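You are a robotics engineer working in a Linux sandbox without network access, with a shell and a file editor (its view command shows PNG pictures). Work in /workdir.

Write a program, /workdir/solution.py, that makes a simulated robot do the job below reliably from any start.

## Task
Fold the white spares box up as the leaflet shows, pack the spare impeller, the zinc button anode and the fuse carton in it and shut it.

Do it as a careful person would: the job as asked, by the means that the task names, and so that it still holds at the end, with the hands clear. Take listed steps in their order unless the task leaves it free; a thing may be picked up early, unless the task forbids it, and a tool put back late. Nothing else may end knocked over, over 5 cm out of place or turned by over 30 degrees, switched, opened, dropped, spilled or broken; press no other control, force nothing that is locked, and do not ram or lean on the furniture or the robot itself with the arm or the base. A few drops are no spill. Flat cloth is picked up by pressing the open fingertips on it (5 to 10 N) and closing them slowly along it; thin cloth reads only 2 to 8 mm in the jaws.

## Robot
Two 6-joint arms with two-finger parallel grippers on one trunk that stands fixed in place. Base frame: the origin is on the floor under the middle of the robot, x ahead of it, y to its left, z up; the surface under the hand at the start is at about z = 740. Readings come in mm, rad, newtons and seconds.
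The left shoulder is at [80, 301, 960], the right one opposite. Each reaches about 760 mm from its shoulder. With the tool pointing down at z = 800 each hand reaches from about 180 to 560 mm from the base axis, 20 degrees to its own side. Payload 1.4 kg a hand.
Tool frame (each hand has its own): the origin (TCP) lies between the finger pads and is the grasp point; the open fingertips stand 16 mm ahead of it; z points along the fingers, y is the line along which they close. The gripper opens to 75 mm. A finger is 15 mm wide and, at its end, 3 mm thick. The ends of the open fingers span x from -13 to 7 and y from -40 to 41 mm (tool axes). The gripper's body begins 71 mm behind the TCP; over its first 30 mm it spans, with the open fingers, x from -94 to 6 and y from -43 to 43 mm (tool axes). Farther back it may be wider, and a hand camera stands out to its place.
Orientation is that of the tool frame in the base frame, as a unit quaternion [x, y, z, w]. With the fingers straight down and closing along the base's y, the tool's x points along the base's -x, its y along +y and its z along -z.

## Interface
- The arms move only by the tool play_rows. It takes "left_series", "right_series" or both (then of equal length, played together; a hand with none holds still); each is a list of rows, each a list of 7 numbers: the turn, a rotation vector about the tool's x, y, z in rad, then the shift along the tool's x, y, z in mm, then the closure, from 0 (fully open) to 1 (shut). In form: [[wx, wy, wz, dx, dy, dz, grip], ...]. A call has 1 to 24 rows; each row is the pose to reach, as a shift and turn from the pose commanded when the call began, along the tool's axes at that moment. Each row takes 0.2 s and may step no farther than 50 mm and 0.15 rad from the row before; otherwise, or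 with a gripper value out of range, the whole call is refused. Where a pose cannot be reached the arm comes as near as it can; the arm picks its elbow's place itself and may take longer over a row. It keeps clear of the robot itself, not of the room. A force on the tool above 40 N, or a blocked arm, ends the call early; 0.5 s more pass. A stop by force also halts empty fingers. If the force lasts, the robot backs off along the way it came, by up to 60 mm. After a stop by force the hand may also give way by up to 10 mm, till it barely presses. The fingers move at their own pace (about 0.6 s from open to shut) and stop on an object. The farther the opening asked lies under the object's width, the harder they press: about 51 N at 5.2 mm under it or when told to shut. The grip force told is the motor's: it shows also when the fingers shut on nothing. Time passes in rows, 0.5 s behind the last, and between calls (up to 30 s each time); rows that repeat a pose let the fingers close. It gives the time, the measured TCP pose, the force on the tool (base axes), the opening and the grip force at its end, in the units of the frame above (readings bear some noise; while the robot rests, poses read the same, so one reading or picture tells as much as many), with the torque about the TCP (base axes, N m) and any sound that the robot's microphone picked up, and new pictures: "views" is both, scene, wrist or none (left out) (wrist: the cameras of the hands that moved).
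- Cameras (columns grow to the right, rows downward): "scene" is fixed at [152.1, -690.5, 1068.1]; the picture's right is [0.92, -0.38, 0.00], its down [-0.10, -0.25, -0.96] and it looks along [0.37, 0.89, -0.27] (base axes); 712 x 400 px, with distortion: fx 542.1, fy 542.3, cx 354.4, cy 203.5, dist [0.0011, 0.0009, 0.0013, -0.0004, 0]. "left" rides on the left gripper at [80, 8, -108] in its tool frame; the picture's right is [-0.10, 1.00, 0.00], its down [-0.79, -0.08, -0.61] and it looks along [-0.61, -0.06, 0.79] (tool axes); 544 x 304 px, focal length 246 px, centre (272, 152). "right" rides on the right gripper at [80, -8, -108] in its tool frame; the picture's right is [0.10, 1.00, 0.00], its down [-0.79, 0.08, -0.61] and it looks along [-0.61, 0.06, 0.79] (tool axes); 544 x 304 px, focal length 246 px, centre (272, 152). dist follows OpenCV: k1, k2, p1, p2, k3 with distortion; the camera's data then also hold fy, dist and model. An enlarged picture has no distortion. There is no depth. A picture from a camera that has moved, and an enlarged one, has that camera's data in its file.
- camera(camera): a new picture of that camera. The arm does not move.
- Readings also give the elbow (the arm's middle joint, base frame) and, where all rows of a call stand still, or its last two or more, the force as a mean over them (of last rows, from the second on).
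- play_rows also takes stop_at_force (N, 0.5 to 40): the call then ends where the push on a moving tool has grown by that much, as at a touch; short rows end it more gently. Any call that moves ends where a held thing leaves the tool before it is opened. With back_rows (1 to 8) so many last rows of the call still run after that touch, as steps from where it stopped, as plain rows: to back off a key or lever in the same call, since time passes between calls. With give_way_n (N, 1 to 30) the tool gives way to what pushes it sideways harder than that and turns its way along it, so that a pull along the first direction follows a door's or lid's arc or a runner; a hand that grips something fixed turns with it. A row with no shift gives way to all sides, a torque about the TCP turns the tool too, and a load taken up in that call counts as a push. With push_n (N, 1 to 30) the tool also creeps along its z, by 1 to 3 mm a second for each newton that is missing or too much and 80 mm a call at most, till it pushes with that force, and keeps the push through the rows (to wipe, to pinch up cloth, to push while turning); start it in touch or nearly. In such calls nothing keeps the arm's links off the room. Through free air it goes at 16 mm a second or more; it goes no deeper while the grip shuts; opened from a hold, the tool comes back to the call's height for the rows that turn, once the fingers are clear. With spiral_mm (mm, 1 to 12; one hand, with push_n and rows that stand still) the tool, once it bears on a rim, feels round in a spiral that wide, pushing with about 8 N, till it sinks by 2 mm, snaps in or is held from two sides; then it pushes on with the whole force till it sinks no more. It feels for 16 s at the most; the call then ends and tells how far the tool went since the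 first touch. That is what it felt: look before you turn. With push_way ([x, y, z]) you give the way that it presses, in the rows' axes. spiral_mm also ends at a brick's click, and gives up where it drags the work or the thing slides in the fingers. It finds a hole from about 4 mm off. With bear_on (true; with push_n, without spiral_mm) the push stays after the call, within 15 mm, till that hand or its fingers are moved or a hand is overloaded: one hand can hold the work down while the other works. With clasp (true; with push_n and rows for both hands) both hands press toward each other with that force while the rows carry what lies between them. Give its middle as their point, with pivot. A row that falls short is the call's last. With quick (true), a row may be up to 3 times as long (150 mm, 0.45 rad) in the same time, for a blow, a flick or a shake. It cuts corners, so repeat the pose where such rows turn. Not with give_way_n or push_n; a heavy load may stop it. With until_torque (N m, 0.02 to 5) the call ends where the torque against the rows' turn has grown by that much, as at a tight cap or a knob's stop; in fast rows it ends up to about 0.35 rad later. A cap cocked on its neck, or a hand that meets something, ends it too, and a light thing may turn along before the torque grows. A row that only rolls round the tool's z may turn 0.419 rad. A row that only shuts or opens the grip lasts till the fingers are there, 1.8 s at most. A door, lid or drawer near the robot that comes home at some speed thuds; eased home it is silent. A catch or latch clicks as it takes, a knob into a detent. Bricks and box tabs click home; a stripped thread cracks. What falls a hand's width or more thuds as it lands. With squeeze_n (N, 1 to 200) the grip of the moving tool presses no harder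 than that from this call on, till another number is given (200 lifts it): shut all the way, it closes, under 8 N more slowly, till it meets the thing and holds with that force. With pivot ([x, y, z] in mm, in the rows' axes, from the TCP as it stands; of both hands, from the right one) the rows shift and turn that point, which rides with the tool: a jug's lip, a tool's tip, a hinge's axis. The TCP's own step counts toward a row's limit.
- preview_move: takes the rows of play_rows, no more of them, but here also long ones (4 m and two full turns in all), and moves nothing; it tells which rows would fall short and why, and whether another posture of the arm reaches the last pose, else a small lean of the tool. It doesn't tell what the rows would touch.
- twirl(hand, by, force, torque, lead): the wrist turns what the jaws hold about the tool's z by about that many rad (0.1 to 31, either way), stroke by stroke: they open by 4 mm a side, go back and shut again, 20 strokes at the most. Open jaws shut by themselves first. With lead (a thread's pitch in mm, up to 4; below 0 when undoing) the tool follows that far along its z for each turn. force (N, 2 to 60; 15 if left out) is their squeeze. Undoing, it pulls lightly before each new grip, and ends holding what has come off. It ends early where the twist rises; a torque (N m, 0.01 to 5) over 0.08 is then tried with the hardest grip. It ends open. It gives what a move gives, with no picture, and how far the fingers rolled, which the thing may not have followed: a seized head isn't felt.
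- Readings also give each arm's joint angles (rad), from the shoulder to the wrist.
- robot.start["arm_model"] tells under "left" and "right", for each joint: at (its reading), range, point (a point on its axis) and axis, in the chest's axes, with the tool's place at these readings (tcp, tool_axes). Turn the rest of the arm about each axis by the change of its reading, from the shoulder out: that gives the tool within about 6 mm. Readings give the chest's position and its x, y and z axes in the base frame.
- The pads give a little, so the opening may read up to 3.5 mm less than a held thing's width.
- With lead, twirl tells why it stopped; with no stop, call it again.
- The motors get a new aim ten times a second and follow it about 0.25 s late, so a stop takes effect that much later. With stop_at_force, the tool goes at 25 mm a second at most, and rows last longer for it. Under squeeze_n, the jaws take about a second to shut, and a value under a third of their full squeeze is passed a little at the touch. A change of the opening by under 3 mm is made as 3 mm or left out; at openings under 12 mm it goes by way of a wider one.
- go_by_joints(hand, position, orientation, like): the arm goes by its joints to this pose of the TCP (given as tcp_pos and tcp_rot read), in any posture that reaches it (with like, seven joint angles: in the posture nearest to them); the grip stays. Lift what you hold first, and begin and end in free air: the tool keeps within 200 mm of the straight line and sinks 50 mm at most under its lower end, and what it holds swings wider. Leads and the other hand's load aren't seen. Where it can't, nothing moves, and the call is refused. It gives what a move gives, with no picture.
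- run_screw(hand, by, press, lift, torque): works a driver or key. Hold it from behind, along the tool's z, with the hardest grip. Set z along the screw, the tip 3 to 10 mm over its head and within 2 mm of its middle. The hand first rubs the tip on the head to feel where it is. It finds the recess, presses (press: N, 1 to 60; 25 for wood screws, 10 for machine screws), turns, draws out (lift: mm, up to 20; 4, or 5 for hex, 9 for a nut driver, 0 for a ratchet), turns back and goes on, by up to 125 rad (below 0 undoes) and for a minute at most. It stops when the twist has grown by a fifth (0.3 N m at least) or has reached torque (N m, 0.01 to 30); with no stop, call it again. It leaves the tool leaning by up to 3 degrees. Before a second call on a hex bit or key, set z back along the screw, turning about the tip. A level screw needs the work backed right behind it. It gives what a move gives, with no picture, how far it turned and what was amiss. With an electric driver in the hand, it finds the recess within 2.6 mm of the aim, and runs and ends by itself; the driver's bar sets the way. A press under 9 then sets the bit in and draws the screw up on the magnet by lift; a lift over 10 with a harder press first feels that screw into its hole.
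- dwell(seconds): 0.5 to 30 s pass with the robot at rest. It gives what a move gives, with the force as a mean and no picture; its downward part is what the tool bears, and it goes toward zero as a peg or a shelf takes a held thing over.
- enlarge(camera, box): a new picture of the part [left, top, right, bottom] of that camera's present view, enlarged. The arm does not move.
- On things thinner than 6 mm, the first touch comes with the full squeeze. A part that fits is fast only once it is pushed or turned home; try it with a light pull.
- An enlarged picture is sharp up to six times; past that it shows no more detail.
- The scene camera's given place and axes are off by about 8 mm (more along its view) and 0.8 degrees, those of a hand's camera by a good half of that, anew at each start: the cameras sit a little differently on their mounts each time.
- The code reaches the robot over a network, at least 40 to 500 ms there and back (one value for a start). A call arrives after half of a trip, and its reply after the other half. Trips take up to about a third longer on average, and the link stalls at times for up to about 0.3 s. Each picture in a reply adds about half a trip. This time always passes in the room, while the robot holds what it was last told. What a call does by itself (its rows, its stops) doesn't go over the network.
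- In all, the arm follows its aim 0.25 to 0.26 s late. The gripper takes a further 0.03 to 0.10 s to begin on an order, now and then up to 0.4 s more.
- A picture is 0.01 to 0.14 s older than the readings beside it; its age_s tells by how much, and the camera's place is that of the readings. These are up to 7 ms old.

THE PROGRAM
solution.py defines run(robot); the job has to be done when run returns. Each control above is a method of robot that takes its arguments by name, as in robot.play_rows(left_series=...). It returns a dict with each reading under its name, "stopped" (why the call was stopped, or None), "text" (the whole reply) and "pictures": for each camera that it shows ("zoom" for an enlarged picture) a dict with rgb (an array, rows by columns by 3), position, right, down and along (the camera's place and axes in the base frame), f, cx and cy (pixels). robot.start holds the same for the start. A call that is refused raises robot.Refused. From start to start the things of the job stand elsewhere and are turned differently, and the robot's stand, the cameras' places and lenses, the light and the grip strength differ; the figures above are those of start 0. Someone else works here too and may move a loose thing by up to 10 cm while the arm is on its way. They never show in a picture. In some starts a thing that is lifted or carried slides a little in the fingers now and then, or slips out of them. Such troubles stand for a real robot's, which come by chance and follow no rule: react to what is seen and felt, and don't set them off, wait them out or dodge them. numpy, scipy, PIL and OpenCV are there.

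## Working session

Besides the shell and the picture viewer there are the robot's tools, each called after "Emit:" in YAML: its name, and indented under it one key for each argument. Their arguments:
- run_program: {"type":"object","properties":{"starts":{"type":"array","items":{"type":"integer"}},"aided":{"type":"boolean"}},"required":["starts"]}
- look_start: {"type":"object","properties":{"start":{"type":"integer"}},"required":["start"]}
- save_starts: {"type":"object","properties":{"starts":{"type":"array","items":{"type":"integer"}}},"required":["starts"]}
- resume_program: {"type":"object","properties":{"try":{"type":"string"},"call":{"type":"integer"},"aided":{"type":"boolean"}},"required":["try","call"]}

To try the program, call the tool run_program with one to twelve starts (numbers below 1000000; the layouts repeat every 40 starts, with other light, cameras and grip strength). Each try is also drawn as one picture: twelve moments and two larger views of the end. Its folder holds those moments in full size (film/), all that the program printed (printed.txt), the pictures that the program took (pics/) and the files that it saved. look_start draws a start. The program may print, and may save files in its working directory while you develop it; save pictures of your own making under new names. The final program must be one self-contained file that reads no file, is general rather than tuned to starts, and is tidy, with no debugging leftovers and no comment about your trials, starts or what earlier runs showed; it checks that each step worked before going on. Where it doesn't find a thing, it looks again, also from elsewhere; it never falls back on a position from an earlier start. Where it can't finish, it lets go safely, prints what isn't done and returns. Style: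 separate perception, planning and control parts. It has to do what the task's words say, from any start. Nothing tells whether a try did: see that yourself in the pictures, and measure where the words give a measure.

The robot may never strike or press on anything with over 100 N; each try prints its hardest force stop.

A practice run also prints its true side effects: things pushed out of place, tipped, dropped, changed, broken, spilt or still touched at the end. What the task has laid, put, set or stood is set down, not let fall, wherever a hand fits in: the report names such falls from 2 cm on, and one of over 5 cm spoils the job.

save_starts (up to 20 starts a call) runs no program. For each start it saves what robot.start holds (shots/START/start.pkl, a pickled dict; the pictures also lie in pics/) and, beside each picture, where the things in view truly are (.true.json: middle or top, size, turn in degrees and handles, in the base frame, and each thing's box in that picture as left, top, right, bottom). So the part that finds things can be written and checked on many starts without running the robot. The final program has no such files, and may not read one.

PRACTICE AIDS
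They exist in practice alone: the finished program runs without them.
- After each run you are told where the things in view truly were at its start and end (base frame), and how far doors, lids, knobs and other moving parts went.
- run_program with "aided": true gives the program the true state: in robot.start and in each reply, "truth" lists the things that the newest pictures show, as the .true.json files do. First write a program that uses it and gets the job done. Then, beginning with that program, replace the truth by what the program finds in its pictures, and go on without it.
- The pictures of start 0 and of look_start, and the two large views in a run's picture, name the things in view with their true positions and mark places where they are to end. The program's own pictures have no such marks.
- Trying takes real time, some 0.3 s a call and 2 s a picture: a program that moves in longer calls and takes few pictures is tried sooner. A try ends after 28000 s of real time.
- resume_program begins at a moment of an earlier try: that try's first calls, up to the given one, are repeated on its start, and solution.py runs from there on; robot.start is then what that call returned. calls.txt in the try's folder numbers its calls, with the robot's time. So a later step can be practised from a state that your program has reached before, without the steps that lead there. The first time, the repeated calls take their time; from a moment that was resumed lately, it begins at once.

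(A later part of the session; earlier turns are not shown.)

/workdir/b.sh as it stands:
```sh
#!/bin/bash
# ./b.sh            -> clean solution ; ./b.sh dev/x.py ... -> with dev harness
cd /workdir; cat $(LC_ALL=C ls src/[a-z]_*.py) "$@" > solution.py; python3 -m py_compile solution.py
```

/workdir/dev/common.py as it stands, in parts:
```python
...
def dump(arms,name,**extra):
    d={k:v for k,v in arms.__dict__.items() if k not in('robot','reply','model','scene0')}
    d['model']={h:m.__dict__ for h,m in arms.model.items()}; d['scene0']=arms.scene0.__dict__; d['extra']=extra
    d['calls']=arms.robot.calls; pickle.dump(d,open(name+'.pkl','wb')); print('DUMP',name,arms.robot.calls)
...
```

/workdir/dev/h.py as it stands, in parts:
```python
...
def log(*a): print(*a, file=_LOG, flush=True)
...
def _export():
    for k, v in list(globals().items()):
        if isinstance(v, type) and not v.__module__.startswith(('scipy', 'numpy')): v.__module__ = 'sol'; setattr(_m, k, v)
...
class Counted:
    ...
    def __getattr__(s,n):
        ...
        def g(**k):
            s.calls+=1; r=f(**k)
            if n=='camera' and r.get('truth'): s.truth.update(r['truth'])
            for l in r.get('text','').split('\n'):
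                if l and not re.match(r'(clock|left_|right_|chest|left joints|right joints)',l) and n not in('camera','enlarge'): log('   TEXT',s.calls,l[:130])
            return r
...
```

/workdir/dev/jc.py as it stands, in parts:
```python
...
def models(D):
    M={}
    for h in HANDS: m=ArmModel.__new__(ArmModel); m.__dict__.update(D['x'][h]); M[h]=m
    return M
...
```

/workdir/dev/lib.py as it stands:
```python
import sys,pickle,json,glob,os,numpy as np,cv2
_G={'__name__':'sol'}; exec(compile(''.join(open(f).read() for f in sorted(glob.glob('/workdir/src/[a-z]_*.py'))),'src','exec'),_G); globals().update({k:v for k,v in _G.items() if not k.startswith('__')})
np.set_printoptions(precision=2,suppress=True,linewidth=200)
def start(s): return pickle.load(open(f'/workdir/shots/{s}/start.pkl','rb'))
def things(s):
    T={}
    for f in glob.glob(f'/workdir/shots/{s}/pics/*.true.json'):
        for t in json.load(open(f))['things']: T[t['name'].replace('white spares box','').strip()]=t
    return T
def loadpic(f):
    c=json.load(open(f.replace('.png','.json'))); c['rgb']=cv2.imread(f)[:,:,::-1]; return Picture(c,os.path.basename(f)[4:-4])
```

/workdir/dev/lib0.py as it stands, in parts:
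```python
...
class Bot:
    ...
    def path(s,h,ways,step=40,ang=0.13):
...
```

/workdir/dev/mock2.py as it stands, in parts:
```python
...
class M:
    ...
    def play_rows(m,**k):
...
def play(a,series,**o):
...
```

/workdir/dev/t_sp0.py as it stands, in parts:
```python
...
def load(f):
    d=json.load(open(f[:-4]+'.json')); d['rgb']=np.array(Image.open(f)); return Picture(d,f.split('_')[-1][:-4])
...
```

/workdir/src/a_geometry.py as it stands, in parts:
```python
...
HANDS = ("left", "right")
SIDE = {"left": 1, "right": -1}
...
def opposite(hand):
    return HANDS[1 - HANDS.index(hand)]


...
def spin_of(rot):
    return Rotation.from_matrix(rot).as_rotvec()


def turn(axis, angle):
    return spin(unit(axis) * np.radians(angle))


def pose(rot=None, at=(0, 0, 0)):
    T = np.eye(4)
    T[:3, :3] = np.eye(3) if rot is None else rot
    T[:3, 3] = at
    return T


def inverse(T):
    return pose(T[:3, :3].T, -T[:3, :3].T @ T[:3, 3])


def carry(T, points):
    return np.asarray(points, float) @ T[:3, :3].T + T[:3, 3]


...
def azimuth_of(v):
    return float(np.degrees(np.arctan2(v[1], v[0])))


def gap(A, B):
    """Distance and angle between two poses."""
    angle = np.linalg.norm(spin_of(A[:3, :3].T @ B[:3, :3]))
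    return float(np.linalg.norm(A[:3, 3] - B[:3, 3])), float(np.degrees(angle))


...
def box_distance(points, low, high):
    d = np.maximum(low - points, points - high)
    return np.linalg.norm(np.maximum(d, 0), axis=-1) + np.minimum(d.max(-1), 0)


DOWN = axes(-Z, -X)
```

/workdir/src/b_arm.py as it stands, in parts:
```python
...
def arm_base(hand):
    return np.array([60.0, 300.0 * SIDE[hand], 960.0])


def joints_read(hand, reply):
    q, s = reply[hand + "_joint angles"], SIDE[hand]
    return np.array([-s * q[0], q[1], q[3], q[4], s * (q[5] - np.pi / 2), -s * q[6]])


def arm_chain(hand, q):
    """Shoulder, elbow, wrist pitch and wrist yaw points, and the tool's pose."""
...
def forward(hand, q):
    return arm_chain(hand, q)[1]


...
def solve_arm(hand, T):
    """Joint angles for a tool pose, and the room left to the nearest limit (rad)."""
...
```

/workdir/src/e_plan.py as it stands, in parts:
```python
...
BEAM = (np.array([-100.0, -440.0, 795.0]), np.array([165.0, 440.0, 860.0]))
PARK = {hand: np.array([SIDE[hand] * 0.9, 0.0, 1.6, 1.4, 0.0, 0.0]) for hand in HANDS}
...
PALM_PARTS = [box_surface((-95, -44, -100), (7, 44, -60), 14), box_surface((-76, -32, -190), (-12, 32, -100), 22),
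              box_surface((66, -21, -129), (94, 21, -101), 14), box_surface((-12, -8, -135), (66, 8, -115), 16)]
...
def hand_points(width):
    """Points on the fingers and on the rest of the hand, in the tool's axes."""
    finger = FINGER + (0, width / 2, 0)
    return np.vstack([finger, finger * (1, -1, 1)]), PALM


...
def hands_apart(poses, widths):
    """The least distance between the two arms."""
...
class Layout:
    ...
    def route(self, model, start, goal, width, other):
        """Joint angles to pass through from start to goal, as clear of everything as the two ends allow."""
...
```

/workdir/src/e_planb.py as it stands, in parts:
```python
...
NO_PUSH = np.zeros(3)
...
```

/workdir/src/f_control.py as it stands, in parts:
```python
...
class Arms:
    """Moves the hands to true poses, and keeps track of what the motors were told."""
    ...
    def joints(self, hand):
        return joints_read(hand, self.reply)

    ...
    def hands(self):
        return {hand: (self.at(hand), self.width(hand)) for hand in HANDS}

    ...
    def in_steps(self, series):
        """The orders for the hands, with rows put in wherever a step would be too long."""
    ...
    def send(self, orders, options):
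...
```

```bash
cd /workdir && sed -i "s/(clock|left_|right_|chest|left joints|right joints)/(clock|left_|right_|chest|left joints|right joints|stops so far)/; s/log('   TEXT',s.calls,l\[:130\])/log('   TEXT',s.calls,l.replace('hand out of reach, approached as far as the arm can','OOR').replace('the arm would meet','meets')[:170])/" dev/h.py; grep TEXT runs/054_start35/log.txt | grep -v "stops so far" | sed 's/hand out of reach, approached as far as the arm can/OOR/; s/the arm would meet/meets/' | cut -c1-120 | awk '{printf "%s | ", $0} NR%2==0{print ""}' | sed 's/   TEXT //g' | head -60
```

```text
174 stopped in row 14 (right hand): the force on the tool passed its limit at 40 N (the readings are from after  | 179 left OOR: row 1 (row 1: meets the other arm; short by 31.0 mm and 0.0 | 
183 right OOR: row 1 (row 1: meets the other arm; short by 10.0 mm and 0. | 184 right OOR: row 1 (row 1: meets the other arm; short by 6.0 mm and 0.0 | 
185 left OOR: row 1 (row 1: meets the other arm; short by 31.0 mm and 0.0 | 187 left OOR: row 1 (row 1: meets the other arm; short by 13.0 mm and 0.1 | 
192 left OOR: row 10 (row 10: meets the other arm; short by 9.0 mm and 0. | 194 left OOR: row 2 (row 2: meets the other arm; short by 9.0 mm and 0.03 | 
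195 left OOR: row 1 (row 1: meets the other arm; short by 38.0 mm and 0.0 | 197 left OOR: row 1 (row 1: meets the other arm; short by 30.0 mm and 0.0 | 
198 left OOR: row 1 (row 1: meets the other arm; short by 16.0 mm and 0.0 | 201 left OOR: row 1 (row 1: meets the other arm; short by 14.0 mm and 0.0 | 
204 left OOR: row 15 (row 15: meets the other arm; short by 5.0 mm and 0. | 214 left OOR: row 3 (row 3: joint 6 at its end (1 is at the shoulder); short by 10.0 m | 
222 left OOR: row 6 (row 6: meets the robot's body; short by 8.0 mm and 0 | 223 left OOR: row 1 (row 1: meets the robot's body; short by 10.0 mm and  | 
225 left OOR: row 1 (row 1: meets the robot's body; short by 27.0 mm and  | 235 left OOR: row 7 (row 7: meets the robot's body; short by 12.0 mm and  | 
238 left OOR: row 3 (row 3: joint 6 at its end (1 is at the shoulder); short by 3.0 mm | 240 left OOR: row 17 (row 17: meets the robot's body; short by 3.0 mm and | 
240 stopped in row 17 (left hand): the force on the tool passed its limit at 41 N (the readings are from after t | 336 stopped in row 12 (right hand): the force on the tool passed its limit at 40 N (the readings are from after  | 
343 left OOR: row 1 (row 1: meets the other arm; short by 6.0 mm and 0.07 | 344 left OOR: row 9 (row 9: meets the robot's body; short by 17.0 mm and  | 
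351 left OOR: row 4 (row 4: meets the other arm; short by 25.0 mm and 0.0 | 353 left OOR: row 1 (row 1: meets the other arm; short by 11.0 mm and 0.1 | 
355 left OOR: row 1 (row 1: meets the other arm; short by 9.0 mm and 0.12 | 357 left OOR: row 1 (row 1: meets the other arm; short by 39.0 mm and 0.0 | 
363 left OOR: row 3 (row 3: meets the other arm; short by 3.0 mm and 0.0  | 364 left OOR: row 2 (row 2: meets the other arm; short by 3.0 mm and 0.01 | 
365 left OOR: row 6 (row 6: meets the other arm; short by 7.0 mm and 0.01 | 375 left OOR: row 10 (row 10: meets the other arm; short by 5.0 mm and 0. | 
379 left OOR: row 4 (row 4: meets the robot's body; short by 8.0 mm and 0 | 380 left OOR: row 1 (row 1: meets the robot's body; short by 9.0 mm and 0 | 
425 left OOR: row 5 (row 5: meets the other arm; short by 21.0 mm and 0.1 | 
```

View /workdir/runs/054_start35/film.png

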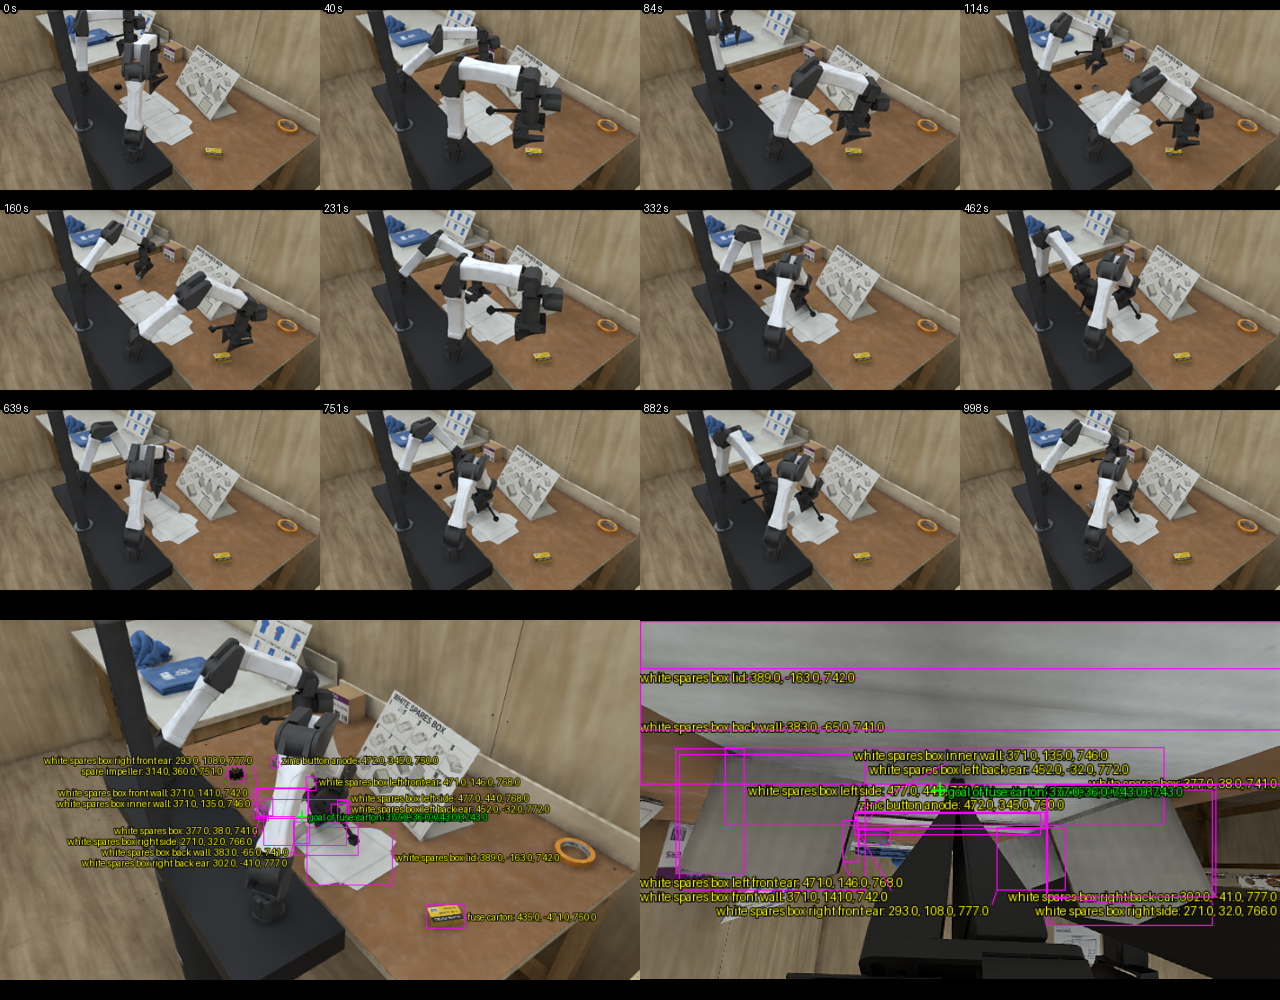

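```bash
cd /workdir && cat > dev/tr.py <<'EOF'
import sys; sys.path.insert(0,'/workdir/dev')
from lib import *
S=pickle.load(open(f'runs/{sys.argv[1]}/sent.pkl','rb')); a,b=map(int,sys.argv[2:4])
np.set_printoptions(precision=0,suppress=True)
for c,H,mv in S:
    if a<=c<=b:
        s=f'{c}'
        for h in HANDS:
            at,goal,felt,w,push=H[h]; d,an=gap(at,goal)
            s+=f" {h[0].upper() if h in mv else h[0]} {at[:3,3]} off {d:.0f}/{an:.1f} w{w:.0f}"+(f" felt{felt}" if push.any() else '')
        print(s,'apart %.0f'%hands_apart({h:H[h][0] for h in HANDS},{h:H[h][3] for h in HANDS}))
EOF
python3 dev/tr.py 054_start35 168 226; grep -n "" runs/054_start35/calls.txt | sed -n '176,182p' | cut -c1-200
```

```text
168 L [237. 118. 800.] off 4/1.4 w40 r [370.  -9. 752.] off 15/3.0 w0 felt[  0.   1. -23.] apart 52
169 L [235. 127. 788.] off 2/0.7 w2 r [370.  -9. 752.] off 15/3.0 w0 felt[  0.   1. -23.] apart 67
170 L [302. 130. 788.] off 4/2.5 w3 felt[ 3. -0. -5.] r [371.  -8. 753.] off 13/2.6 w0 felt[  0.   1. -23.] apart 69
171 L [264. 152. 781.] off 9/2.7 w2 felt[ 3. -1.  0.] r [371.  -9. 753.] off 13/2.7 w0 felt[  0.   1. -23.] apart 103
172 L [293. 155. 773.] off 12/4.8 w3 felt[ 4. -0.  1.] r [371.  -9. 753.] off 13/2.6 w0 felt[  0.   1. -23.] apart 94
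174 L [270. 152. 779.] off 46/0.8 w26 r [376.  -2. 759.] off 4/0.8 w0 felt[  1.   1. -24.] apart 94
175 L [269. 164. 824.] off 2/0.5 w49 r [376.  -2. 759.] off 0/0.1 w0 apart 124
176 l [269. 165. 824.] off 2/0.5 w49 R [373. -35. 790.] off 9/2.7 w0 apart 132
177 L [208. -85. 926.] off 4/0.4 w49 r [373. -35. 790.] off 9/2.6 w0 apart 46
179 L [213. -82. 926.] off 583/25.2 w49 r [373. -35. 790.] off 9/2.6 w0 apart 43
180 l [213. -82. 926.] off 583/25.2 w49 R [372. -47. 780.] off 9/2.8 w0 apart 57
181 l [213. -82. 926.] off 583/25.2 w49 R [373. -41. 786.] off 2/0.5 w0 apart 57
182 l [213. -82. 926.] off 583/25.2 w49 R [375. -40. 787.] off 1/0.5 w0 apart 57
183 l [213. -82. 926.] off 583/25.2 w49 R [375. -37. 784.] off 22/0.6 w0 apart 55
184 l [213. -82. 926.] off 583/25.2 w49 R [376. -37. 784.] off 29/0.6 w0 felt[  3.  14. -41.] apart 56
185 L [213. -82. 926.] off 113/33.5 w49 r [376. -37. 784.] off 29/0.6 w0 felt[  3.  14. -41.] apart 56
187 L [214. -82. 925.] off 345/124.4 w25 r [376. -37. 784.] off 29/0.6 w0 felt[  3.  14. -41.] apart 61
188 L [206. -73. 915.] off 344/124.7 w0 r [376. -37. 784.] off 29/0.6 w0 felt[  3.  14. -41.] apart 71
189 L [205. -73. 915.] off 345/124.6 w0 r [376. -37. 784.] off 29/0.6 w0 felt[  3.  14. -41.] apart 72
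190 L [205. -73. 915.] off 345/124.6 w0 r [375. -37. 785.] off 29/0.7 w0 felt[  3.  13. -41.] apart 71
191 L [219. -80. 894.] off 332/124.9 w0 r [375. -37. 785.] off 29/0.7 w0 felt[  3.  13. -41.] apart 57
192 L [ 254. -131.  906.] off 306/125.4 w0 felt[  35.  -44. -177.] r [375. -37. 785.] off 29/0.7 w0 felt[  3.  13. -41.] apart 5
194 L [ 246. -108.  912.] off 319/124.8 w0 r [375. -37. 785.] off 29/0.6 w0 felt[  3.  13. -41.] apart 21
195 L [ 246. -108.  911.] off 274/114.1 w0 r [375. -37. 785.] off 29/0.6 w0 felt[  3.  13. -41.] apart 20
197 L [ 250. -109.  912.] off 212/124.9 w0 r [375. -37. 785.] off 29/0.6 w0 felt[  3.  13. -41.] apart 18
198 L [ 250. -109.  912.] off 212/124.9 w0 r [375. -37. 785.] off 29/0.6 w0 felt[  3.  13. -41.] apart 18
199 L [ 250. -109.  912.] off 212/124.9 w0 r [375. -37. 785.] off 29/0.6 w0 felt[  3.  13. -41.] apart 18
200 L [ 250. -109.  912.] off 212/124.9 w0 r [375. -37. 785.] off 29/0.6 w0 felt[  3.  13. -41.] apart 18
201 L [ 250. -108.  910.] off 212/124.8 w0 r [375. -37. 785.] off 29/0.6 w0 felt[  3.  13. -41.] apart 17
202 L [203. -68. 860.] off 195/124.8 w0 felt[  24.  -39. -184.] r [375. -37. 784.] off 28/0.6 w0 felt[  3.  13. -40.] apart 73
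204 L [242. -92. 913.] off 185/124.7 w0 r [376. -36. 784.] off 28/0.6 w0 felt[  3.  13. -41.] apart 33
205 L [ 94. -11. 970.] off 326/124.2 w0 r [376. -36. 784.] off 28/0.6 w0 felt[  3.  13. -41.] apart 126
207 l [ 94. -12. 970.] off 327/124.2 w0 R [418.  12. 893.] off 137/23.0 w0 apart 128
208 l [ 94. -12. 970.] off 327/124.2 w0 R [426. -69. 887.] off 114/22.7 w0 apart 148
209 l [ 94. -11. 970.] off 327/124.2 w0 R [403. -74. 863.] off 83/16.3 w0 apart 144
210 l [ 94. -11. 970.] off 327/124.2 w0 R [399. -74. 859.] off 78/15.4 w0 apart 144
211 l [ 93. -11. 970.] off 327/124.3 w0 R [399. -74. 859.] off 78/15.4 w0 apart 144
212 l [ 93. -11. 970.] off 327/124.3 w0 R [399. -52. 840.] off 83/14.7 w0 apart 138
213 l [ 93. -11. 970.] off 327/124.3 w0 R [365. -84. 776.] off 19/1.8 w0 felt[  2.   5. -28.] apart 136
214 L [117. -15. 974.] off 113/22.1 w0 r [366. -85. 776.] off 19/1.8 w0 felt[  3.   5. -29.] apart 143
216 L [265. 286. 873.] off 233/23.6 w34 r [366. -85. 776.] off 19/1.8 w0 felt[  3.   5. -29.] apart 261
217 L [263. 271. 862.] off 228/19.4 w34 r [366. -85. 776.] off 19/1.8 w0 felt[  3.   5. -29.] apart 241
218 L [263. 271. 862.] off 228/19.4 w34 r [366. -85. 776.] off 19/1.8 w0 felt[  3.   5. -29.] apart 241
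219 L [263. 271. 862.] off 228/19.4 w34 r [366. -85. 776.] off 19/1.8 w0 felt[  3.   5. -29.] apart 241
220 L [264. 262. 838.] off 224/19.2 w34 r [365. -84. 776.] off 19/1.9 w0 felt[  3.   5. -29.] apart 226
221 L [245. 240. 809.] off 214/19.6 w0 r [365. -85. 775.] off 19/1.8 w0 felt[  2.   5. -28.] apart 203
222 L [196. 246. 812.] off 116/10.8 w0 r [364. -85. 775.] off 20/1.8 w0 felt[  2.   5. -28.] apart 228
223 L [196. 246. 812.] off 60/4.6 w0 r [364. -85. 775.] off 20/1.8 w0 felt[  2.   5. -28.] apart 228
224 l [195. 246. 812.] off 60/4.6 w0 R [387. -90. 876.] off 71/15.6 w0 apart 268
225 L [195. 246. 812.] off 328/48.6 w0 r [387. -90. 876.] off 71/15.6 w0 apart 268
176:176 398.4 s play_rows
177:177 402.1 s play_rows
178:178 402.3 s camera
179:179 403.7 s play_rows
180:180 405.3 s play_rows
181:181 406.4 s play_rows
182:182 407.6 s play_rows
```

```bash
cd /workdir && cat > dev/x1.py <<'EOF'

def run(robot):
    _export()
    job,calls,truth=pickle.load(gzip.open('/workdir/runs/054_start35/stage03.pkl.gz')); job.arms.robot=Counted(robot,calls); job.arms.reply=robot.start
    arms=job.arms; r=arms.robot
    log('q',np.degrees(arms.joints('left')),np.degrees(arms.joints('right')))
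    way=job.route(job.models['left'],arms.wanted['left'],PARK['left'],49,arms.hands()['right']); log([np.degrees(q) for q in way],job.tight)
    orders=arms.in_steps({'left':[(q,NO_PUSH,0.3) for q in way]})
    arms.send({'left':orders['left'][:24]},{}); log(arms.reply['text']); log(arms.reply['stopped'])
    rep=robot.go_by_joints(hand='left',position=arms.reply['left_tcp_pos'],orientation=arms.reply['left_tcp_rot'],like=arms.reply['left_joint angles']); log(rep['text'])
    rep=robot.play_rows(left_series=[[0,0,0,0,0,0,0.3]]*3); log(rep['text'])
    rep=robot.preview_move(left_series=[[0,0,0,0,0,100,0.3]],right_series=[[0,0,0,0,0,-100,0.3]]); log(rep['text'],rep.keys())
    rep=robot.preview_move(left_series=[[0,0,0,0,0,-50,0.3],[0,0,0,0,100,-50,0.3],[0,0,0,0,-100,-50,0.3]]); log(rep['text'])
EOF
./b.sh dev/h.py dev/x1.py
```

```text
(no output)
```

Emit:
resume_program:
  try: "054_start35"
  call: 178
  aided: true

```text
start 35: the program ran to its end; ended at 407 s after 5 calls; force stops 1, the hardest at 40 N; side effects: none; picture: runs/055_start35/film.png
truly, at the start (base frame, mm): white spares box middle [354.0, 55.0, 741.0], turned -178.0 degrees; spare impeller middle [314.0, 360.0, 751.0], turned 137.0 degrees; white spares box inside top [354.0, 53.0, 743.0], turned -178.0 degrees; zinc button anode middle [408.0, 293.0, 750.0], turned 128.0 degrees; fuse carton middle [422.0, -425.0, 750.0], turned 141.0 degrees; white spares box right back ear middle [234.0, -52.0, 741.0], turned to 0.0 degrees (shut 90.0, open 0.0); white spares box right lid wing middle [248.0, -153.0, 741.0], turned to 0.0 degrees (shut 90.0, open 0.0); white spares box back wall middle [357.0, -48.0, 741.0], turned to -0.0 degrees (shut 90.0, open 0.0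); white spares box lid middle [361.0, -146.0, 741.0], turned to 0.0 degrees (shut 90.0, open 0.0); white spares box right side middle [231.0, 51.0, 741.0], turned to -0.0 degrees (shut 90.0, open 0.0); white spares box inner wall middle [348.0, 217.0, 741.0], turned to -0.0 degrees (shut 90.0, open 0.0); white spares box wall top middle [349.0, 188.0, 741.0], turned to -0.0 degrees (shut 90.0, open 0.0); white spares box front wall middle [350.0, 158.0, 741.0], turned to -0.0 degrees (shut 90.0, open 0.0); white spares box right front ear middle [227.0, 153.0, 741.0], turned to -0.0 degrees (shut 90.0, open 0.0); white spares box lid flap middle [364.0, -240.0, 741.0], turned to 0.0 degrees (shut 90.0, open 0.0); white spares box left back ear middle [480.0, -43.0, 741.0], turned to 0.0 degrees (shut 90.0, open 0.0)
truly, at the end (base frame, mm): white spares box middle [379.0, 43.0, 741.0], turned -176.0 degrees; spare impeller middle [314.0, 360.0, 751.0], turned 137.0 degrees; white spares box inside top [379.0, 41.0, 743.0], turned -176.0 degrees; zinc button anode middle [472.0, 345.0, 750.0], turned 161.0 degrees; fuse carton middle [435.0, -471.0, 750.0], turned 154.0 degrees; white spares box back wall middle [385.0, -60.0, 742.0], turned to 0.0 degrees (shut 90.0, open 0.0); white spares box right back ear middle [284.0, -66.0, 767.0], turned to -1.4 degrees (shut 90.0, open 0.0); white spares box left back ear middle [486.0, -53.0, 768.0], turned to -1.1 degrees (shut 90.0, open 0.0); white spares box right side middle [278.0, 37.0, 768.0], turned to 80.1 degrees (shut 90.0, open 0.0); white spares box left side middle [479.0, 49.0, 768.0], turned to 82.0 degrees (shut 90.0, open 0.0); white spares box lid middle [391.0, -158.0, 742.0], turned to -0.0 degrees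 (shut 90.0, open 0.0); white spares box right lid wing middle [280.0, -168.0, 742.0], turned to 0.1 degrees (shut 90.0, open 0.0); white spares box front wall middle [373.0, 146.0, 742.0], turned to 0.0 degrees (shut 90.0, open 0.0); white spares box left lid wing middle [504.0, -154.0, 742.0], turned to 0.1 degrees (shut 90.0, open 0.0); white spares box right front ear middle [272.0, 139.0, 768.0], turned to -0.7 degrees (shut 90.0, open 0.0); white spares box left front ear middle [473.0, 152.0, 768.0], turned to -1.5 degrees (shut 90.0, open 0.0)
truly, parts that move: white spares box right back ear turns from 90 (shut) to 0 (open) degrees: 0 at the start, -1.4 to 0.7 on the way, -1.4 at the end; white spares box right lid wing turns from 90 (shut) to 0 (open) degrees: 0 at the start, 0 to 0.1 on the way, 0.1 at the end; white spares box back wall turns from 90 (shut) to 0 (open) degrees: -0 at the start, -0.1 to 1.6 on the way, 0 at the end; white spares box lid turns from 90 (shut) to 0 (open) degrees: 0 at the start, -0.1 to 0.1 on the way, -0 at the end; white spares box right side turns from 90 (shut) to 0 (open) degrees: -0 at the start, -0 to 135 on the way, 80.1 at the end; white spares box inner wall turns from 90 (shut) to 0 (open) degrees: -0 at the start, -0 to -0 on the way, 0 at the end; white spares box wall top turns from 90 (shut) to 0 (open) degrees: -0 at the start, -0 to 0.2 on the way, 0.1 at the end; white spares box front wall turns from 90 (shut) to 0 (open) degrees: -0 at the start, -0 to -0 on the way, 0 at the end
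```

```bash
cd /workdir && grep -v "^   TEXT" runs/055_start35/log.txt | grep -v "^chest\|wrist_force\|moment\|gripper_force" | cut -c1-420
```

```text
q [ -74.1   19.8   92.9   57.3   26.2 -109.5] [ 34.1  32.4 109.5  17.5  28.9 -48.3]
[array([ -8.9,  -6.5,  97.7,  70.3,   3.8, -48.6]), array([51.6,  0. , 91.7, 80.2,  0. ,  0. ])] 0.0
clock: 404.1
left_tcp_pos: [213.9, -86.4, 934.3]
left_tcp_rot: [-0.316, 0.918, -0.089, 0.222]
left_grip_width: 52.4
left_joint angles: [1.276, 0.344, 0.0, 1.62, 1.004, 2.023, 1.899]
left_elbow: [92.0, 194.7, 1208.2]
left hand out of reach, approached as far as the arm can: row 1 (row 1: the arm would meet the other arm; short by 31.0 mm and 0.035 rad)
right_tcp_pos: [374.8, -24.7, 796.2]
right_tcp_rot: [-0.661, 0.688, 0.222, 0.202]
right_grip_width: 0.0
right_joint angles: [0.595, 0.565, 0.0, 1.911, 0.305, 1.066, -0.843]
right_elbow: [194.0, -209.0, 1183.1]
left joints allow a turn about the tool's z of: [0.0, 0.0]
stops so far: 1, the hardest at 40 N
None
clock: 405.1
left_tcp_pos: [212.7, -87.1, 934.5]
left_tcp_rot: [-0.315, 0.919, -0.089, 0.222]
left_grip_width: 52.4
left_joint angles: [1.279, 0.344, 0.0, 1.62, 1.002, 2.023, 1.899]
left_elbow: [91.0, 195.0, 1207.9]
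right_tcp_pos: [374.8, -24.7, 796.2]
right_tcp_rot: [-0.661, 0.688, 0.222, 0.202]
right_grip_width: 0.0
right_joint angles: [0.595, 0.565, 0.0, 1.911, 0.307, 1.066, -0.843]
right_elbow: [194.0, -209.0, 1183.1]
stops so far: 1, the hardest at 40 N
clock: 406.4
left_tcp_pos: [213.2, -86.8, 934.3]
left_tcp_rot: [-0.316, 0.918, -0.089, 0.222]
left_mean force: [0.13, -1.05, 0.43]
left_grip_width: 52.4
left_joint angles: [1.278, 0.344, 0.0, 1.62, 1.004, 2.023, 1.899]
left_elbow: [91.0, 195.0, 1207.9]
right_tcp_pos: [374.8, -24.8, 796.2]
right_tcp_rot: [-0.661, 0.688, 0.222, 0.202]
right_mean force: [0.61, 0.49, -0.56]
right_grip_width: 0.0
right_joint angles: [0.595, 0.565, 0.0, 1.911, 0.307, 1.066, -0.843]
right_elbow: [194.0, -209.0, 1183.1]
left joints allow a turn about the tool's z of: [0.0, 0.0]
stops so far: 1, the hardest at 40 N
every row is in reach dict_keys(['stopped', 'text', 'every row is in reach', 'truth', 'pictures'])
left hand would fall short: row 1, 2, 3 (row 1: the arm would meet the other arm; short by 49.0 mm and 0.0 rad; no clear posture reaches the last pose from here)
```

```bash
cd /workdir && cat > dev/x2.py <<'EOF'

def run(robot):
    _export()
    arms=Arms(Counted(robot)); arms.play({hand: [(PARK[hand], NO_PUSH, 0.5)] * 4 for hand in HANDS})
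    rng=np.random.default_rng(1); out=[]
    def rows(h,qs,g):
        back=inverse(forward(h,arms.told[h])); return [[*map(float,spin_of(D[:3,:3])),*map(float,D[:3,3]),g] for D in (back@forward(h,q) for q in qs)]
    def rand(h,zhi):
        while True:
            at=np.array([rng.uniform(250,500),SIDE[h]*rng.uniform(-90,140),rng.uniform(750,zhi)])
            az=azimuth_of(at-arm_base(h)); T=pose(turn(Z,az)@turn(Y,rng.uniform(-55,20))@turn(X,rng.uniform(-40,40))@turn(Z,rng.uniform(-110,110))@DOWN,at)
            q,room=solve_arm(h,T)
            if room>0.06 and box_distance(carry(T,np.vstack(hand_points(75))),*BEAM).min()>40: return q
    for k in range(520):
        h=HANDS[k%2]; o=opposite(h); g=float(rng.choice([1,1,0.5,0]))
        qo=rand(o,830); q=rand(h,830 if k%4<2 else 950)
        if k>=420: qo=PARK[o]
        az=np.linspace(q[0]+SIDE[h]*0.75,q[0]-SIDE[h]*(0.45 if k<420 else 1.2),22); az=np.clip(az,-2.5,2.5)
        qs=[np.r_[SIDE[h]*0.6,q[1:]]]*2+[np.r_[a,q[1:]] for a in az]; qos=[np.r_[SIDE[o]*0.5,qo[1:]]]+[qo]*23
        try: t=robot.preview_move(**{h+'_series':rows(h,qs,g),o+'_series':rows(o,qos,g)})['text']
        except robot.Refused as e: t='REF '+str(e)
        out.append((h,qs,qo,g,t))
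    pickle.dump(out,open('probe.pkl','wb'))
    # how calls end
    q=PARK['left']; log('before',np.degrees(arms.joints('left')),np.degrees(arms.joints('right')))
    for over in (0.02,0.05,0.2):
        qs=[q+np.r_[0,0,0,d,0,0] for d in list(np.linspace(0,1.535-1.4+over,6))+list(np.linspace(1.535-1.4+over,-0.1,8))]
        qo=[PARK['right']+np.r_[d,0,0,0,0,0] for d in np.linspace(0,0.3,14)]
        rep=robot.play_rows(left_series=rows('left',qs,0.5),right_series=rows('right',qo,0.5))
        log(over,[l for l in rep['text'].split('\n') if 'reach' in l],np.degrees(joints_read('left',rep)),np.degrees(joints_read('right',rep)))
        for h in HANDS:
            T=forward(h,PARK[h]); rep=robot.go_by_joints(hand=h,position=list(map(float,T[:3,3])),orientation=list(map(float,Rotation.from_matrix(T[:3,:3]).as_quat())))
        log('   back',np.degrees(joints_read('left',rep)),np.degrees(joints_read('right',rep)))
EOF
./b.sh dev/h.py dev/x2.py
```

```text
(no output)
```

Emit:
run_program:
  starts: [35]
  aided: true

```text
start 35: the program ran to its end; ended at 132 s after 530 calls; force stops 0; side effects: none; picture: runs/056_start35/film.png
truly, at the start (base frame, mm): white spares box middle [354.0, 55.0, 741.0], turned -178.0 degrees; spare impeller middle [314.0, 360.0, 751.0], turned 137.0 degrees; white spares box inside top [354.0, 53.0, 743.0], turned -178.0 degrees; zinc button anode middle [408.0, 293.0, 750.0], turned 128.0 degrees; fuse carton middle [422.0, -425.0, 750.0], turned 141.0 degrees; white spares box right back ear middle [234.0, -52.0, 741.0], turned to 0.0 degrees (shut 90.0, open 0.0); white spares box right lid wing middle [248.0, -153.0, 741.0], turned to 0.0 degrees (shut 90.0, open 0.0); white spares box back wall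 middle [357.0, -48.0, 741.0], turned to -0.0 degrees (shut 90.0, open 0.0); white spares box lid middle [361.0, -146.0, 741.0], turned to 0.0 degrees (shut 90.0, open 0.0); white spares box right side middle [231.0, 51.0, 741.0], turned to -0.0 degrees (shut 90.0, open 0.0); white spares box inner wall middle [348.0, 217.0, 741.0], turned to -0.0 degrees (shut 90.0, open 0.0); white spares box wall top middle [349.0, 188.0, 741.0], turned to -0.0 degrees (shut 90.0, open 0.0); white spares box front wall middle [350.0, 158.0, 741.0], turned to -0.0 degrees (shut 90.0, open 0.0); white spares box right front ear middle [227.0, 153.0, 741.0], turned to -0.0 degrees (shut 90.0, open 0.0); white spares box lid flap middle [364.0, -240.0, 741.0], turned to 0.0 degrees (shut 90.0, open 0.0); white spares box left back ear middle [480.0, -43.0, 741.0], turned to 0.0 degrees (shut 90.0, open 0.0)
truly, at the end (base frame, mm): white spares box middle [354.0, 55.0, 741.0], turned -178.0 degrees; spare impeller middle [314.0, 360.0, 751.0], turned 137.0 degrees; white spares box inside top [354.0, 53.0, 743.0], turned -178.0 degrees; zinc button anode middle [408.0, 293.0, 750.0], turned 128.0 degrees; fuse carton middle [422.0, -425.0, 750.0], turned 141.0 degrees; white spares box lid flap middle [364.0, -240.0, 741.0], turned to 0.0 degrees (shut 90.0, open 0.0); white spares box inner wall middle [348.0, 217.0, 741.0], turned to -0.0 degrees (shut 90.0, open 0.0); white spares box wall top middle [349.0, 188.0, 741.0], turned to -0.0 degrees (shut 90.0, open 0.0); white spares box right lid wing middle [248.0, -153.0, 741.0], turned to 0.0 degrees (shut 90.0, open 0.0); white spares box right front ear middle [227.0, 153.0, 741.0], turned to -0.0 degrees (shut 90.0, open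 0.0)
truly, parts that move: white spares box right back ear turns from 90 (shut) to 0 (open) degrees: 0 at the start, 0 to 0 on the way, 0 at the end; white spares box right lid wing turns from 90 (shut) to 0 (open) degrees: 0 at the start, 0 to 0 on the way, 0 at the end; white spares box back wall turns from 90 (shut) to 0 (open) degrees: -0 at the start, -0 to -0 on the way, -0 at the end; white spares box lid turns from 90 (shut) to 0 (open) degrees: 0 at the start, 0 to 0 on the way, 0 at the end; white spares box right side turns from 90 (shut) to 0 (open) degrees: -0 at the start, -0 to -0 on the way, -0 at the end; white spares box inner wall turns from 90 (shut) to 0 (open) degrees: -0 at the start, -0 to -0 on the way, -0 at the end; white spares box wall top turns from 90 (shut) to 0 (open) degrees: -0 at the start, -0 to -0 on the way, -0 at the end; white spares box front wall turns from 90 (shut) to 0 (open) degrees: -0 at the start, -0 to -0 on the way, -0 at the end
```

```bash
cd /workdir && grep -v "^   TEXT" runs/056_start35/log.txt | cut -c1-330; cat > dev/pr0.py <<'EOF'
import sys,re,collections; sys.path.insert(0,'/workdir/dev')
from lib import *
P=pickle.load(open('runs/056_start35/probe.pkl','rb'))
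print(collections.Counter(re.sub(r'[\d., ]+',' ',t)[:150] for *_,t in P).most_common(14))
for p in P[:3]: print(p[-1])
EOF
python3 dev/pr0.py
```

```text
before [51.1 -0.7 92.5 80.   0.  -0. ] [-52.   -0.2  91.8  79.9   0.3  -0.5]
0.02 ['left hand out of reach, approached as far as the arm can: row 6 (row 6: joint 4 at its end (1 is at the shoulder); short by 5.0 mm and 0.017 rad)'] [51.4 -0.2 91.9 87.4 -0.1 -0.1] [-45.1  -0.2  91.8  80.3   0.2   0.2]
   back [51.5 -0.1 91.8 80.4 -0.1  0.1] [-51.5   0.   91.6  80.3   0.2   0.1]
0.05 ['left hand out of reach, approached as far as the arm can: row 5 (row 5: joint 4 at its end (1 is at the shoulder); short by 4.0 mm and 0.017 rad)'] [51.4  0.4 91.7 87.4  0.2 -0.4] [-46.4   0.2  91.6  80.5  -0.2   0.4]
   back [51.5  0.3 91.7 80.6  0.   0.1] [-51.3   0.3  91.5  80.2  -0.2   0.1]
0.2 ['left hand out of reach, approached as far as the arm can: row 4 (row 4: joint 4 at its end (1 is at the shoulder); short by 16.0 mm and 0.07 rad)'] [51.4  0.4 91.7 87.6  0.2 -0.4] [-47.8   0.2  91.7  80.4  -0.2   0.1]
   back [51.5  0.3 91.7 80.5  0.1 -0.1] [-51.2   0.2  91.5  80.3  -0.2   0.1]
[('right hand would fall short: row (row : the arm would meet the other arm; short by mm and rad; another posture of the arm reaches the last pose)', 91), ('left hand would fall short: row (row : the arm would meet the other arm; short by mm and rad; another posture of the arm reaches the last pose)', 73), ('every row is in reach', 56), ("right hand would fall short: row (row : the arm would meet the robot's body; short by mm and rad; no clear posture reaches the last pose from here)", 37), ("left hand would fall short: row (row : the arm would meet the robot's body; short by mm and rad; no clear posture reaches the last pose from here)", 35), ('left hand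 would fall short: row (row : the arm would meet the other arm; short by mm and rad; no clear posture reaches the last pose from here)', 34), ('left hand would fall short: row (row : the arm would meet the other arm; short by mm and rad; no clear posture reaches the last pose from here; it doe', 27), ('right hand would fall short: row (row : the arm would meet the other arm; short by mm and rad; no clear posture reaches the last pose from here)', 27), ("left hand would fall short: row (row : the arm would meet the robot's body; short by mm and rad; no clear posture reaches the last pose from here; it ", 20), ('left hand would fall short: row (row : joint at its end ( is at the shoulder); short by mm and rad; another posture of the arm reaches the last pose)', 18), ('right hand would fall short: row (row : the arm would meet the other arm; short by mm and rad; no clear posture reaches the last pose from here; it do', 18), ("right hand would fall short: row (row : the arm would meet the robot's body; short by mm and rad; no clear posture reaches the last pose from here; it", 17), ('left hand would fall short: row (row : joint at its end ( is at the shoulder); short by mm and rad; another posture of the arm reaches the last pose)\n', 12), ('left hand would fall short: row (row : joint at its end ( is at the shoulder); short by mm and rad; no clear posture reaches the last pose from here)', 12)]
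left hand would fall short: row 8, 9, 10, 11, 12, 13, 14, 15, 16, 17, 18, 19, 20, 21, 22, 23, 24 (row 8: the arm would meet the other arm; short by 24.0 mm and 0.052 rad; no clear posture reaches the last pose from here; it does with the tool turned by [0.14, 0.506, 0.035] rad about the base axes)
right hand would fall short: row 19, 20, 21, 22, 23, 24 (row 19: the arm would meet the other arm; short by 29.0 mm and 0.07 rad; another posture of the arm reaches the last pose)
left hand would fall short: row 11, 12, 13, 14, 15, 16, 17, 18, 19, 20, 21, 22, 23, 24 (row 11: the arm would meet the other arm; short by 16.0 mm and 0.035 rad; another posture of the arm reaches the last pose)
```

```bash
cd /workdir && cat > dev/pr1.py <<'EOF'
import sys,re,collections; sys.path.insert(0,'/workdir/dev')
from lib import *
P=pickle.load(open('runs/056_start35/probe.pkl','rb'))
A=[];Bd=[];FREE=[]
for h,qs,qo,g,t in P:
    m=re.match(rf'{h} hand would fall short: row (\d+).*?\(row \d+: (.*?); short by ([\d.]+) mm and ([\d.]+) rad',t)
    if t.startswith('every'): FREE+=[(h,q,qo,g) for q in qs[2::2]]
    if not m or int(m[1])<4 or opposite(h)+' hand' in t: continue
    k=int(m[1])-1; d=gap(forward(h,qs[k]),forward(h,qs[k-1]))[0]; s=min(1,float(m[3])/d); q=qs[k]+s*(qs[k-1]-qs[k])
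    FREE+=[(h,x,qo,g) for x in qs[2:k]][-5:]
    (A if 'other arm' in m[2] else Bd if 'body' in m[2] else []).append((h,q,qo,g))
def parts(h,q,g):
    (sh,el,wr,kn),T=arm_chain(h,q); w=75*(1-g); f,_=hand_points(w)
    return dict(upper=np.linspace(sh,el,12),elbow=el[None],fore=np.linspace(el,wr,12)[1:-1],wrist=np.linspace(wr,kn,4),cyl=carry(T,np.linspace((-44,0,-166),(-44,0,-100),4)),palm=carry(T,PALM_PARTS[0]),cam=carry(T,[[80,8*SIDE[h],-112]]),stalk=carry(T,np.linspace((0,0,-130),(66,0,-120),4)),finger=carry(T,f[::2]))
if __name__=='__main__':
    print(len(A),len(Bd),len(FREE))
    N=list(parts('left',PARK['left'],0)); 
    def DM(S): return np.array([[[cdist(a,b).min() for b in parts(opposite(h),qo,g).values()] for a in parts(h,q,g).values()] for h,q,qo,g in S])
    D=DM(A); F=DM(FREE[::2]); 
    ap=np.array([hands_apart({h:forward(h,q),opposite(h):forward(opposite(h),qo)},dict.fromkeys(HANDS,75*(1-g))) for h,q,qo,g in A]); print('old model at boundary',np.percentile(ap,[0,10,25,50,75,90,100]))
    def f(r): 
        R=r[:,None]+r[None]; return np.r_[(D-R).min((1,2)),np.minimum(0,(F-R).min((1,2)))]
    r=least_squares(f,np.array([45,55,45,50,40,8,25,15,5.]),loss='soft_l1',f_scale=4).x; print(dict(zip(N,r.round()))); e=f(r)[:len(A)]; print(np.percentile(e,[0,5,25,50,75,95,100]))
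    R=r[:,None]+r[None]; c=collections.defaultdict(list)
    for d in D:
        i,j=np.unravel_index((d-R).argmin(),R.shape); c[tuple(sorted((N[i],N[j])))].append(round((d-R).min()))
    for k,v in sorted(c.items()): print(k,sorted(v))
    print('body')
    c=[]
    for h,q,qo,g in Bd:
        p=parts(h,q,g); b={k:box_distance(v,*BEAM).min() for k,v in p.items()}; m={k:np.linalg.norm(v[:,:2],axis=1).min() for k,v in p.items()}
        kb=min(b,key=b.get); km=min(m,key=m.get); c.append((round(b[kb]),kb,round(m[km]),km))
    print(sorted(c))
EOF
python3 dev/pr1.py
```

```text
270 108 2709
old model at boundary [-34.4  -18.09  -5.72   4.49  17.64  31.16 108.84]
{'upper': np.float64(68.0), 'elbow': np.float64(61.0), 'fore': np.float64(7.0), 'wrist': np.float64(55.0), 'cyl': np.float64(-13.0), 'palm': np.float64(2.0), 'cam': np.float64(7.0), 'stalk': np.float64(5.0), 'finger': np.float64(1.0)}
[-25.92 -17.13  -3.7    0.8   16.18  39.02  64.38]
('cam', 'palm') [-4, -3, -2, 3, 7, 9, 44]
('cam', 'wrist') [-12, -8, -6, -4, -1, 0, 1, 2, 2, 3, 4, 12, 15, 33, 40, 54, 60, 64]
('finger', 'finger') [-1]
('finger', 'palm') [-1, -1, -1, -1, -1, 0, 0, 0, 0, 0, 0, 1, 1, 1, 1, 3, 8, 14, 16, 16, 19, 22, 24, 27, 36, 44, 57]
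('finger', 'stalk') [-2, -2, 1, 14]
('finger', 'wrist') [-25, -25, -19, -19, -16, -13, -9, -6, -4, 5, 22, 26, 28, 37, 42, 47]
('fore', 'wrist') [-2, -2, -1, 2, 5]
('palm', 'palm') [-3, -2, -2, -2, -2, -2, -1, -1, -1, -1, -1, -1, -1, -1, 0, 0, 0, 0, 0, 0, 0, 0, 0, 0, 1, 2, 2, 2, 3, 5, 7, 8, 8, 8, 10, 11, 11, 12, 13, 14, 14, 16, 17, 18, 20, 20, 22, 26, 30, 48]
('palm', 'stalk') [-4, -3, -2, -1, 0, 0, 19, 23, 25]
('palm', 'upper') [-13, 9]
('palm', 'wrist') [-26, -24, -23, -22, -20, -19, -17, -17, -17, -17, -16, -16, -16, -16, -16, -15, -15, -14, -13, -13, -12, -12, -11, -11, -11, -10, -10, -10, -9, -9, -8, -7, -7, -7, -7, -7, -6, -6, -6, -6, -5, -5, -4, -4, -4, -3, -3, -1, -1, 0, 0, 1, 2, 2, 4, 4, 5, 6, 7, 7, 8, 8, 10, 10, 11, 13, 16, 17, 17, 18, 18, 19, 22, 24, 25, 26, 29, 29, 30, 34, 35, 37, 37, 38, 39, 39, 40, 42, 55]
('stalk', 'wrist') [-12, 4, 5, 25]
('upper', 'wrist') [-6, -1, 0, 28, 32]
('wrist', 'wrist') [-19, -18, -14, -9, -4, -4, -4, 1, 3, 3, 10, 10, 10, 10, 12, 12, 13, 13, 14, 15, 15, 15, 15, 18, 20, 20, 21, 25, 26, 29, 34, 35, 38]
body
[(-13, 'palm', 117, 'fore'), (-11, 'finger', 164, 'finger'), (-11, 'palm', 123, 'fore'), (-11, 'palm', 134, 'fore'), (-10, 'palm', 124, 'fore'), (-9, 'palm', 125, 'fore'), (-9, 'palm', 127, 'fore'), (-9, 'palm', 147, 'palm'), (-7, 'finger', 160, 'cam'), (-7, 'palm', 136, 'fore'), (-7, 'palm', 154, 'fore'), (-4, 'finger', 154, 'finger'), (-4, 'palm', 131, 'cam'), (-4, 'palm', 155, 'palm'), (-4, 'palm', 163, 'fore'), (-3, 'finger', 186, 'fore'), (-2, 'finger', 170, 'finger'), (-2, 'palm', 117, 'cam'), (-2, 'palm', 144, 'cam'), (-2, 'palm', 159, 'palm'), (-2, 'palm', 165, 'palm'), (-2, 'palm', 165, 'palm'), (-2, 'palm', 167, 'fore'), (-1, 'finger', 133, 'cam'), (-1, 'finger', 147, 'finger'), (-1, 'finger', 163, 'finger'), (-1, 'palm',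 116, 'cam'), (-1, 'palm', 126, 'cam'), (-1, 'palm', 147, 'fore'), (-1, 'palm', 164, 'palm'), (-1, 'palm', 168, 'fore'), (-1, 'palm', 174, 'palm'), (0, 'finger', 180, 'upper'), (0, 'palm', 122, 'cam'), (0, 'palm', 147, 'cam'), (0, 'palm', 152, 'fore'), (0, 'palm', 164, 'finger'), (1, 'finger', 82, 'cam'), (1, 'finger', 127, 'cam'), (1, 'palm', 167, 'palm'), (1, 'palm', 169, 'palm'), (1, 'palm', 176, 'palm'), (2, 'finger', 129, 'cam'), (2, 'finger', 168, 'finger'), (2, 'palm', 167, 'palm'), (2, 'palm', 167, 'palm'), (2, 'palm', 176, 'palm'), (3, 'finger', 172, 'palm'), (3, 'finger', 200, 'upper'), (3, 'palm', 133, 'cam'), (3, 'palm', 149, 'fore'), (3, 'palm', 172, 'palm'), (3, 'palm', 177, 'fore'), (3, 'palm', 183, 'palm'), (4, 'finger', 116, 'cam'), (5, 'finger', 175, 'upper'), (5, 'palm', 164, 'cam'), (6, 'finger', 143, 'palm'), (6, 'finger', 148, 'cam'), (6, 'palm', 161, 'finger'), (6, 'palm', 164, 'palm'), (7, 'cam', 176, 'cam'), (7, 'finger', 153, 'fore'), (8, 'cam', 183, 'cam'), (8, 'finger', 140, 'cam'), (8, 'finger', 168, 'fore'), (9, 'finger', 174, 'fore'), (9, 'finger', 187, 'palm'), (9, 'finger', 200, 'palm'), (9, 'stalk', 171, 'cam'), (10, 'cam', 182, 'cam'), (10, 'finger', 218, 'upper'), (11, 'cam', 173, 'cam'), (11, 'cam', 201, 'finger'), (11, 'finger', 99, 'fore'), (11, 'finger', 160, 'palm'), (11, 'finger', 166, 'cam'), (13, 'cam', 179, 'cam'), (16, 'cam', 206, 'upper'), (16, 'finger', 122, 'palm'), (17, 'cam', 189, 'cam'), (17, 'finger', 139, 'cam'), (17, 'stalk', 170, 'fore'), (18, 'finger', 145, 'upper'), (18, 'stalk', 125, 'fore'), (19, 'cam', 191, 'cam'), (21, 'cam', 193, 'cam'), (21, 'cam', 199, 'cam'), (21, 'cam', 200, 'stalk'), (21, 'finger', 4, 'stalk'), (21, 'finger', 20, 'fore'), (22, 'finger', 193, 'finger'), (23, 'cam', 188, 'cam'), (23, 'stalk',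 187, 'fore'), (24, 'cam', 181, 'fore'), (24, 'cam', 191, 'cam'), (24, 'cam', 191, 'fore'), (24, 'cam', 203, 'cam'), (24, 'finger', 16, 'fore'), (25, 'cam', 190, 'cam'), (25, 'cam', 190, 'cam'), (26, 'cam', 191, 'cam'), (26, 'cam', 200, 'fore'), (29, 'finger', 0, 'cam'), (35, 'wrist', 153, 'fore'), (42, 'finger', 19, 'fore'), (53, 'finger', 2, 'cam'), (71, 'cam', 16, 'cam')]
```

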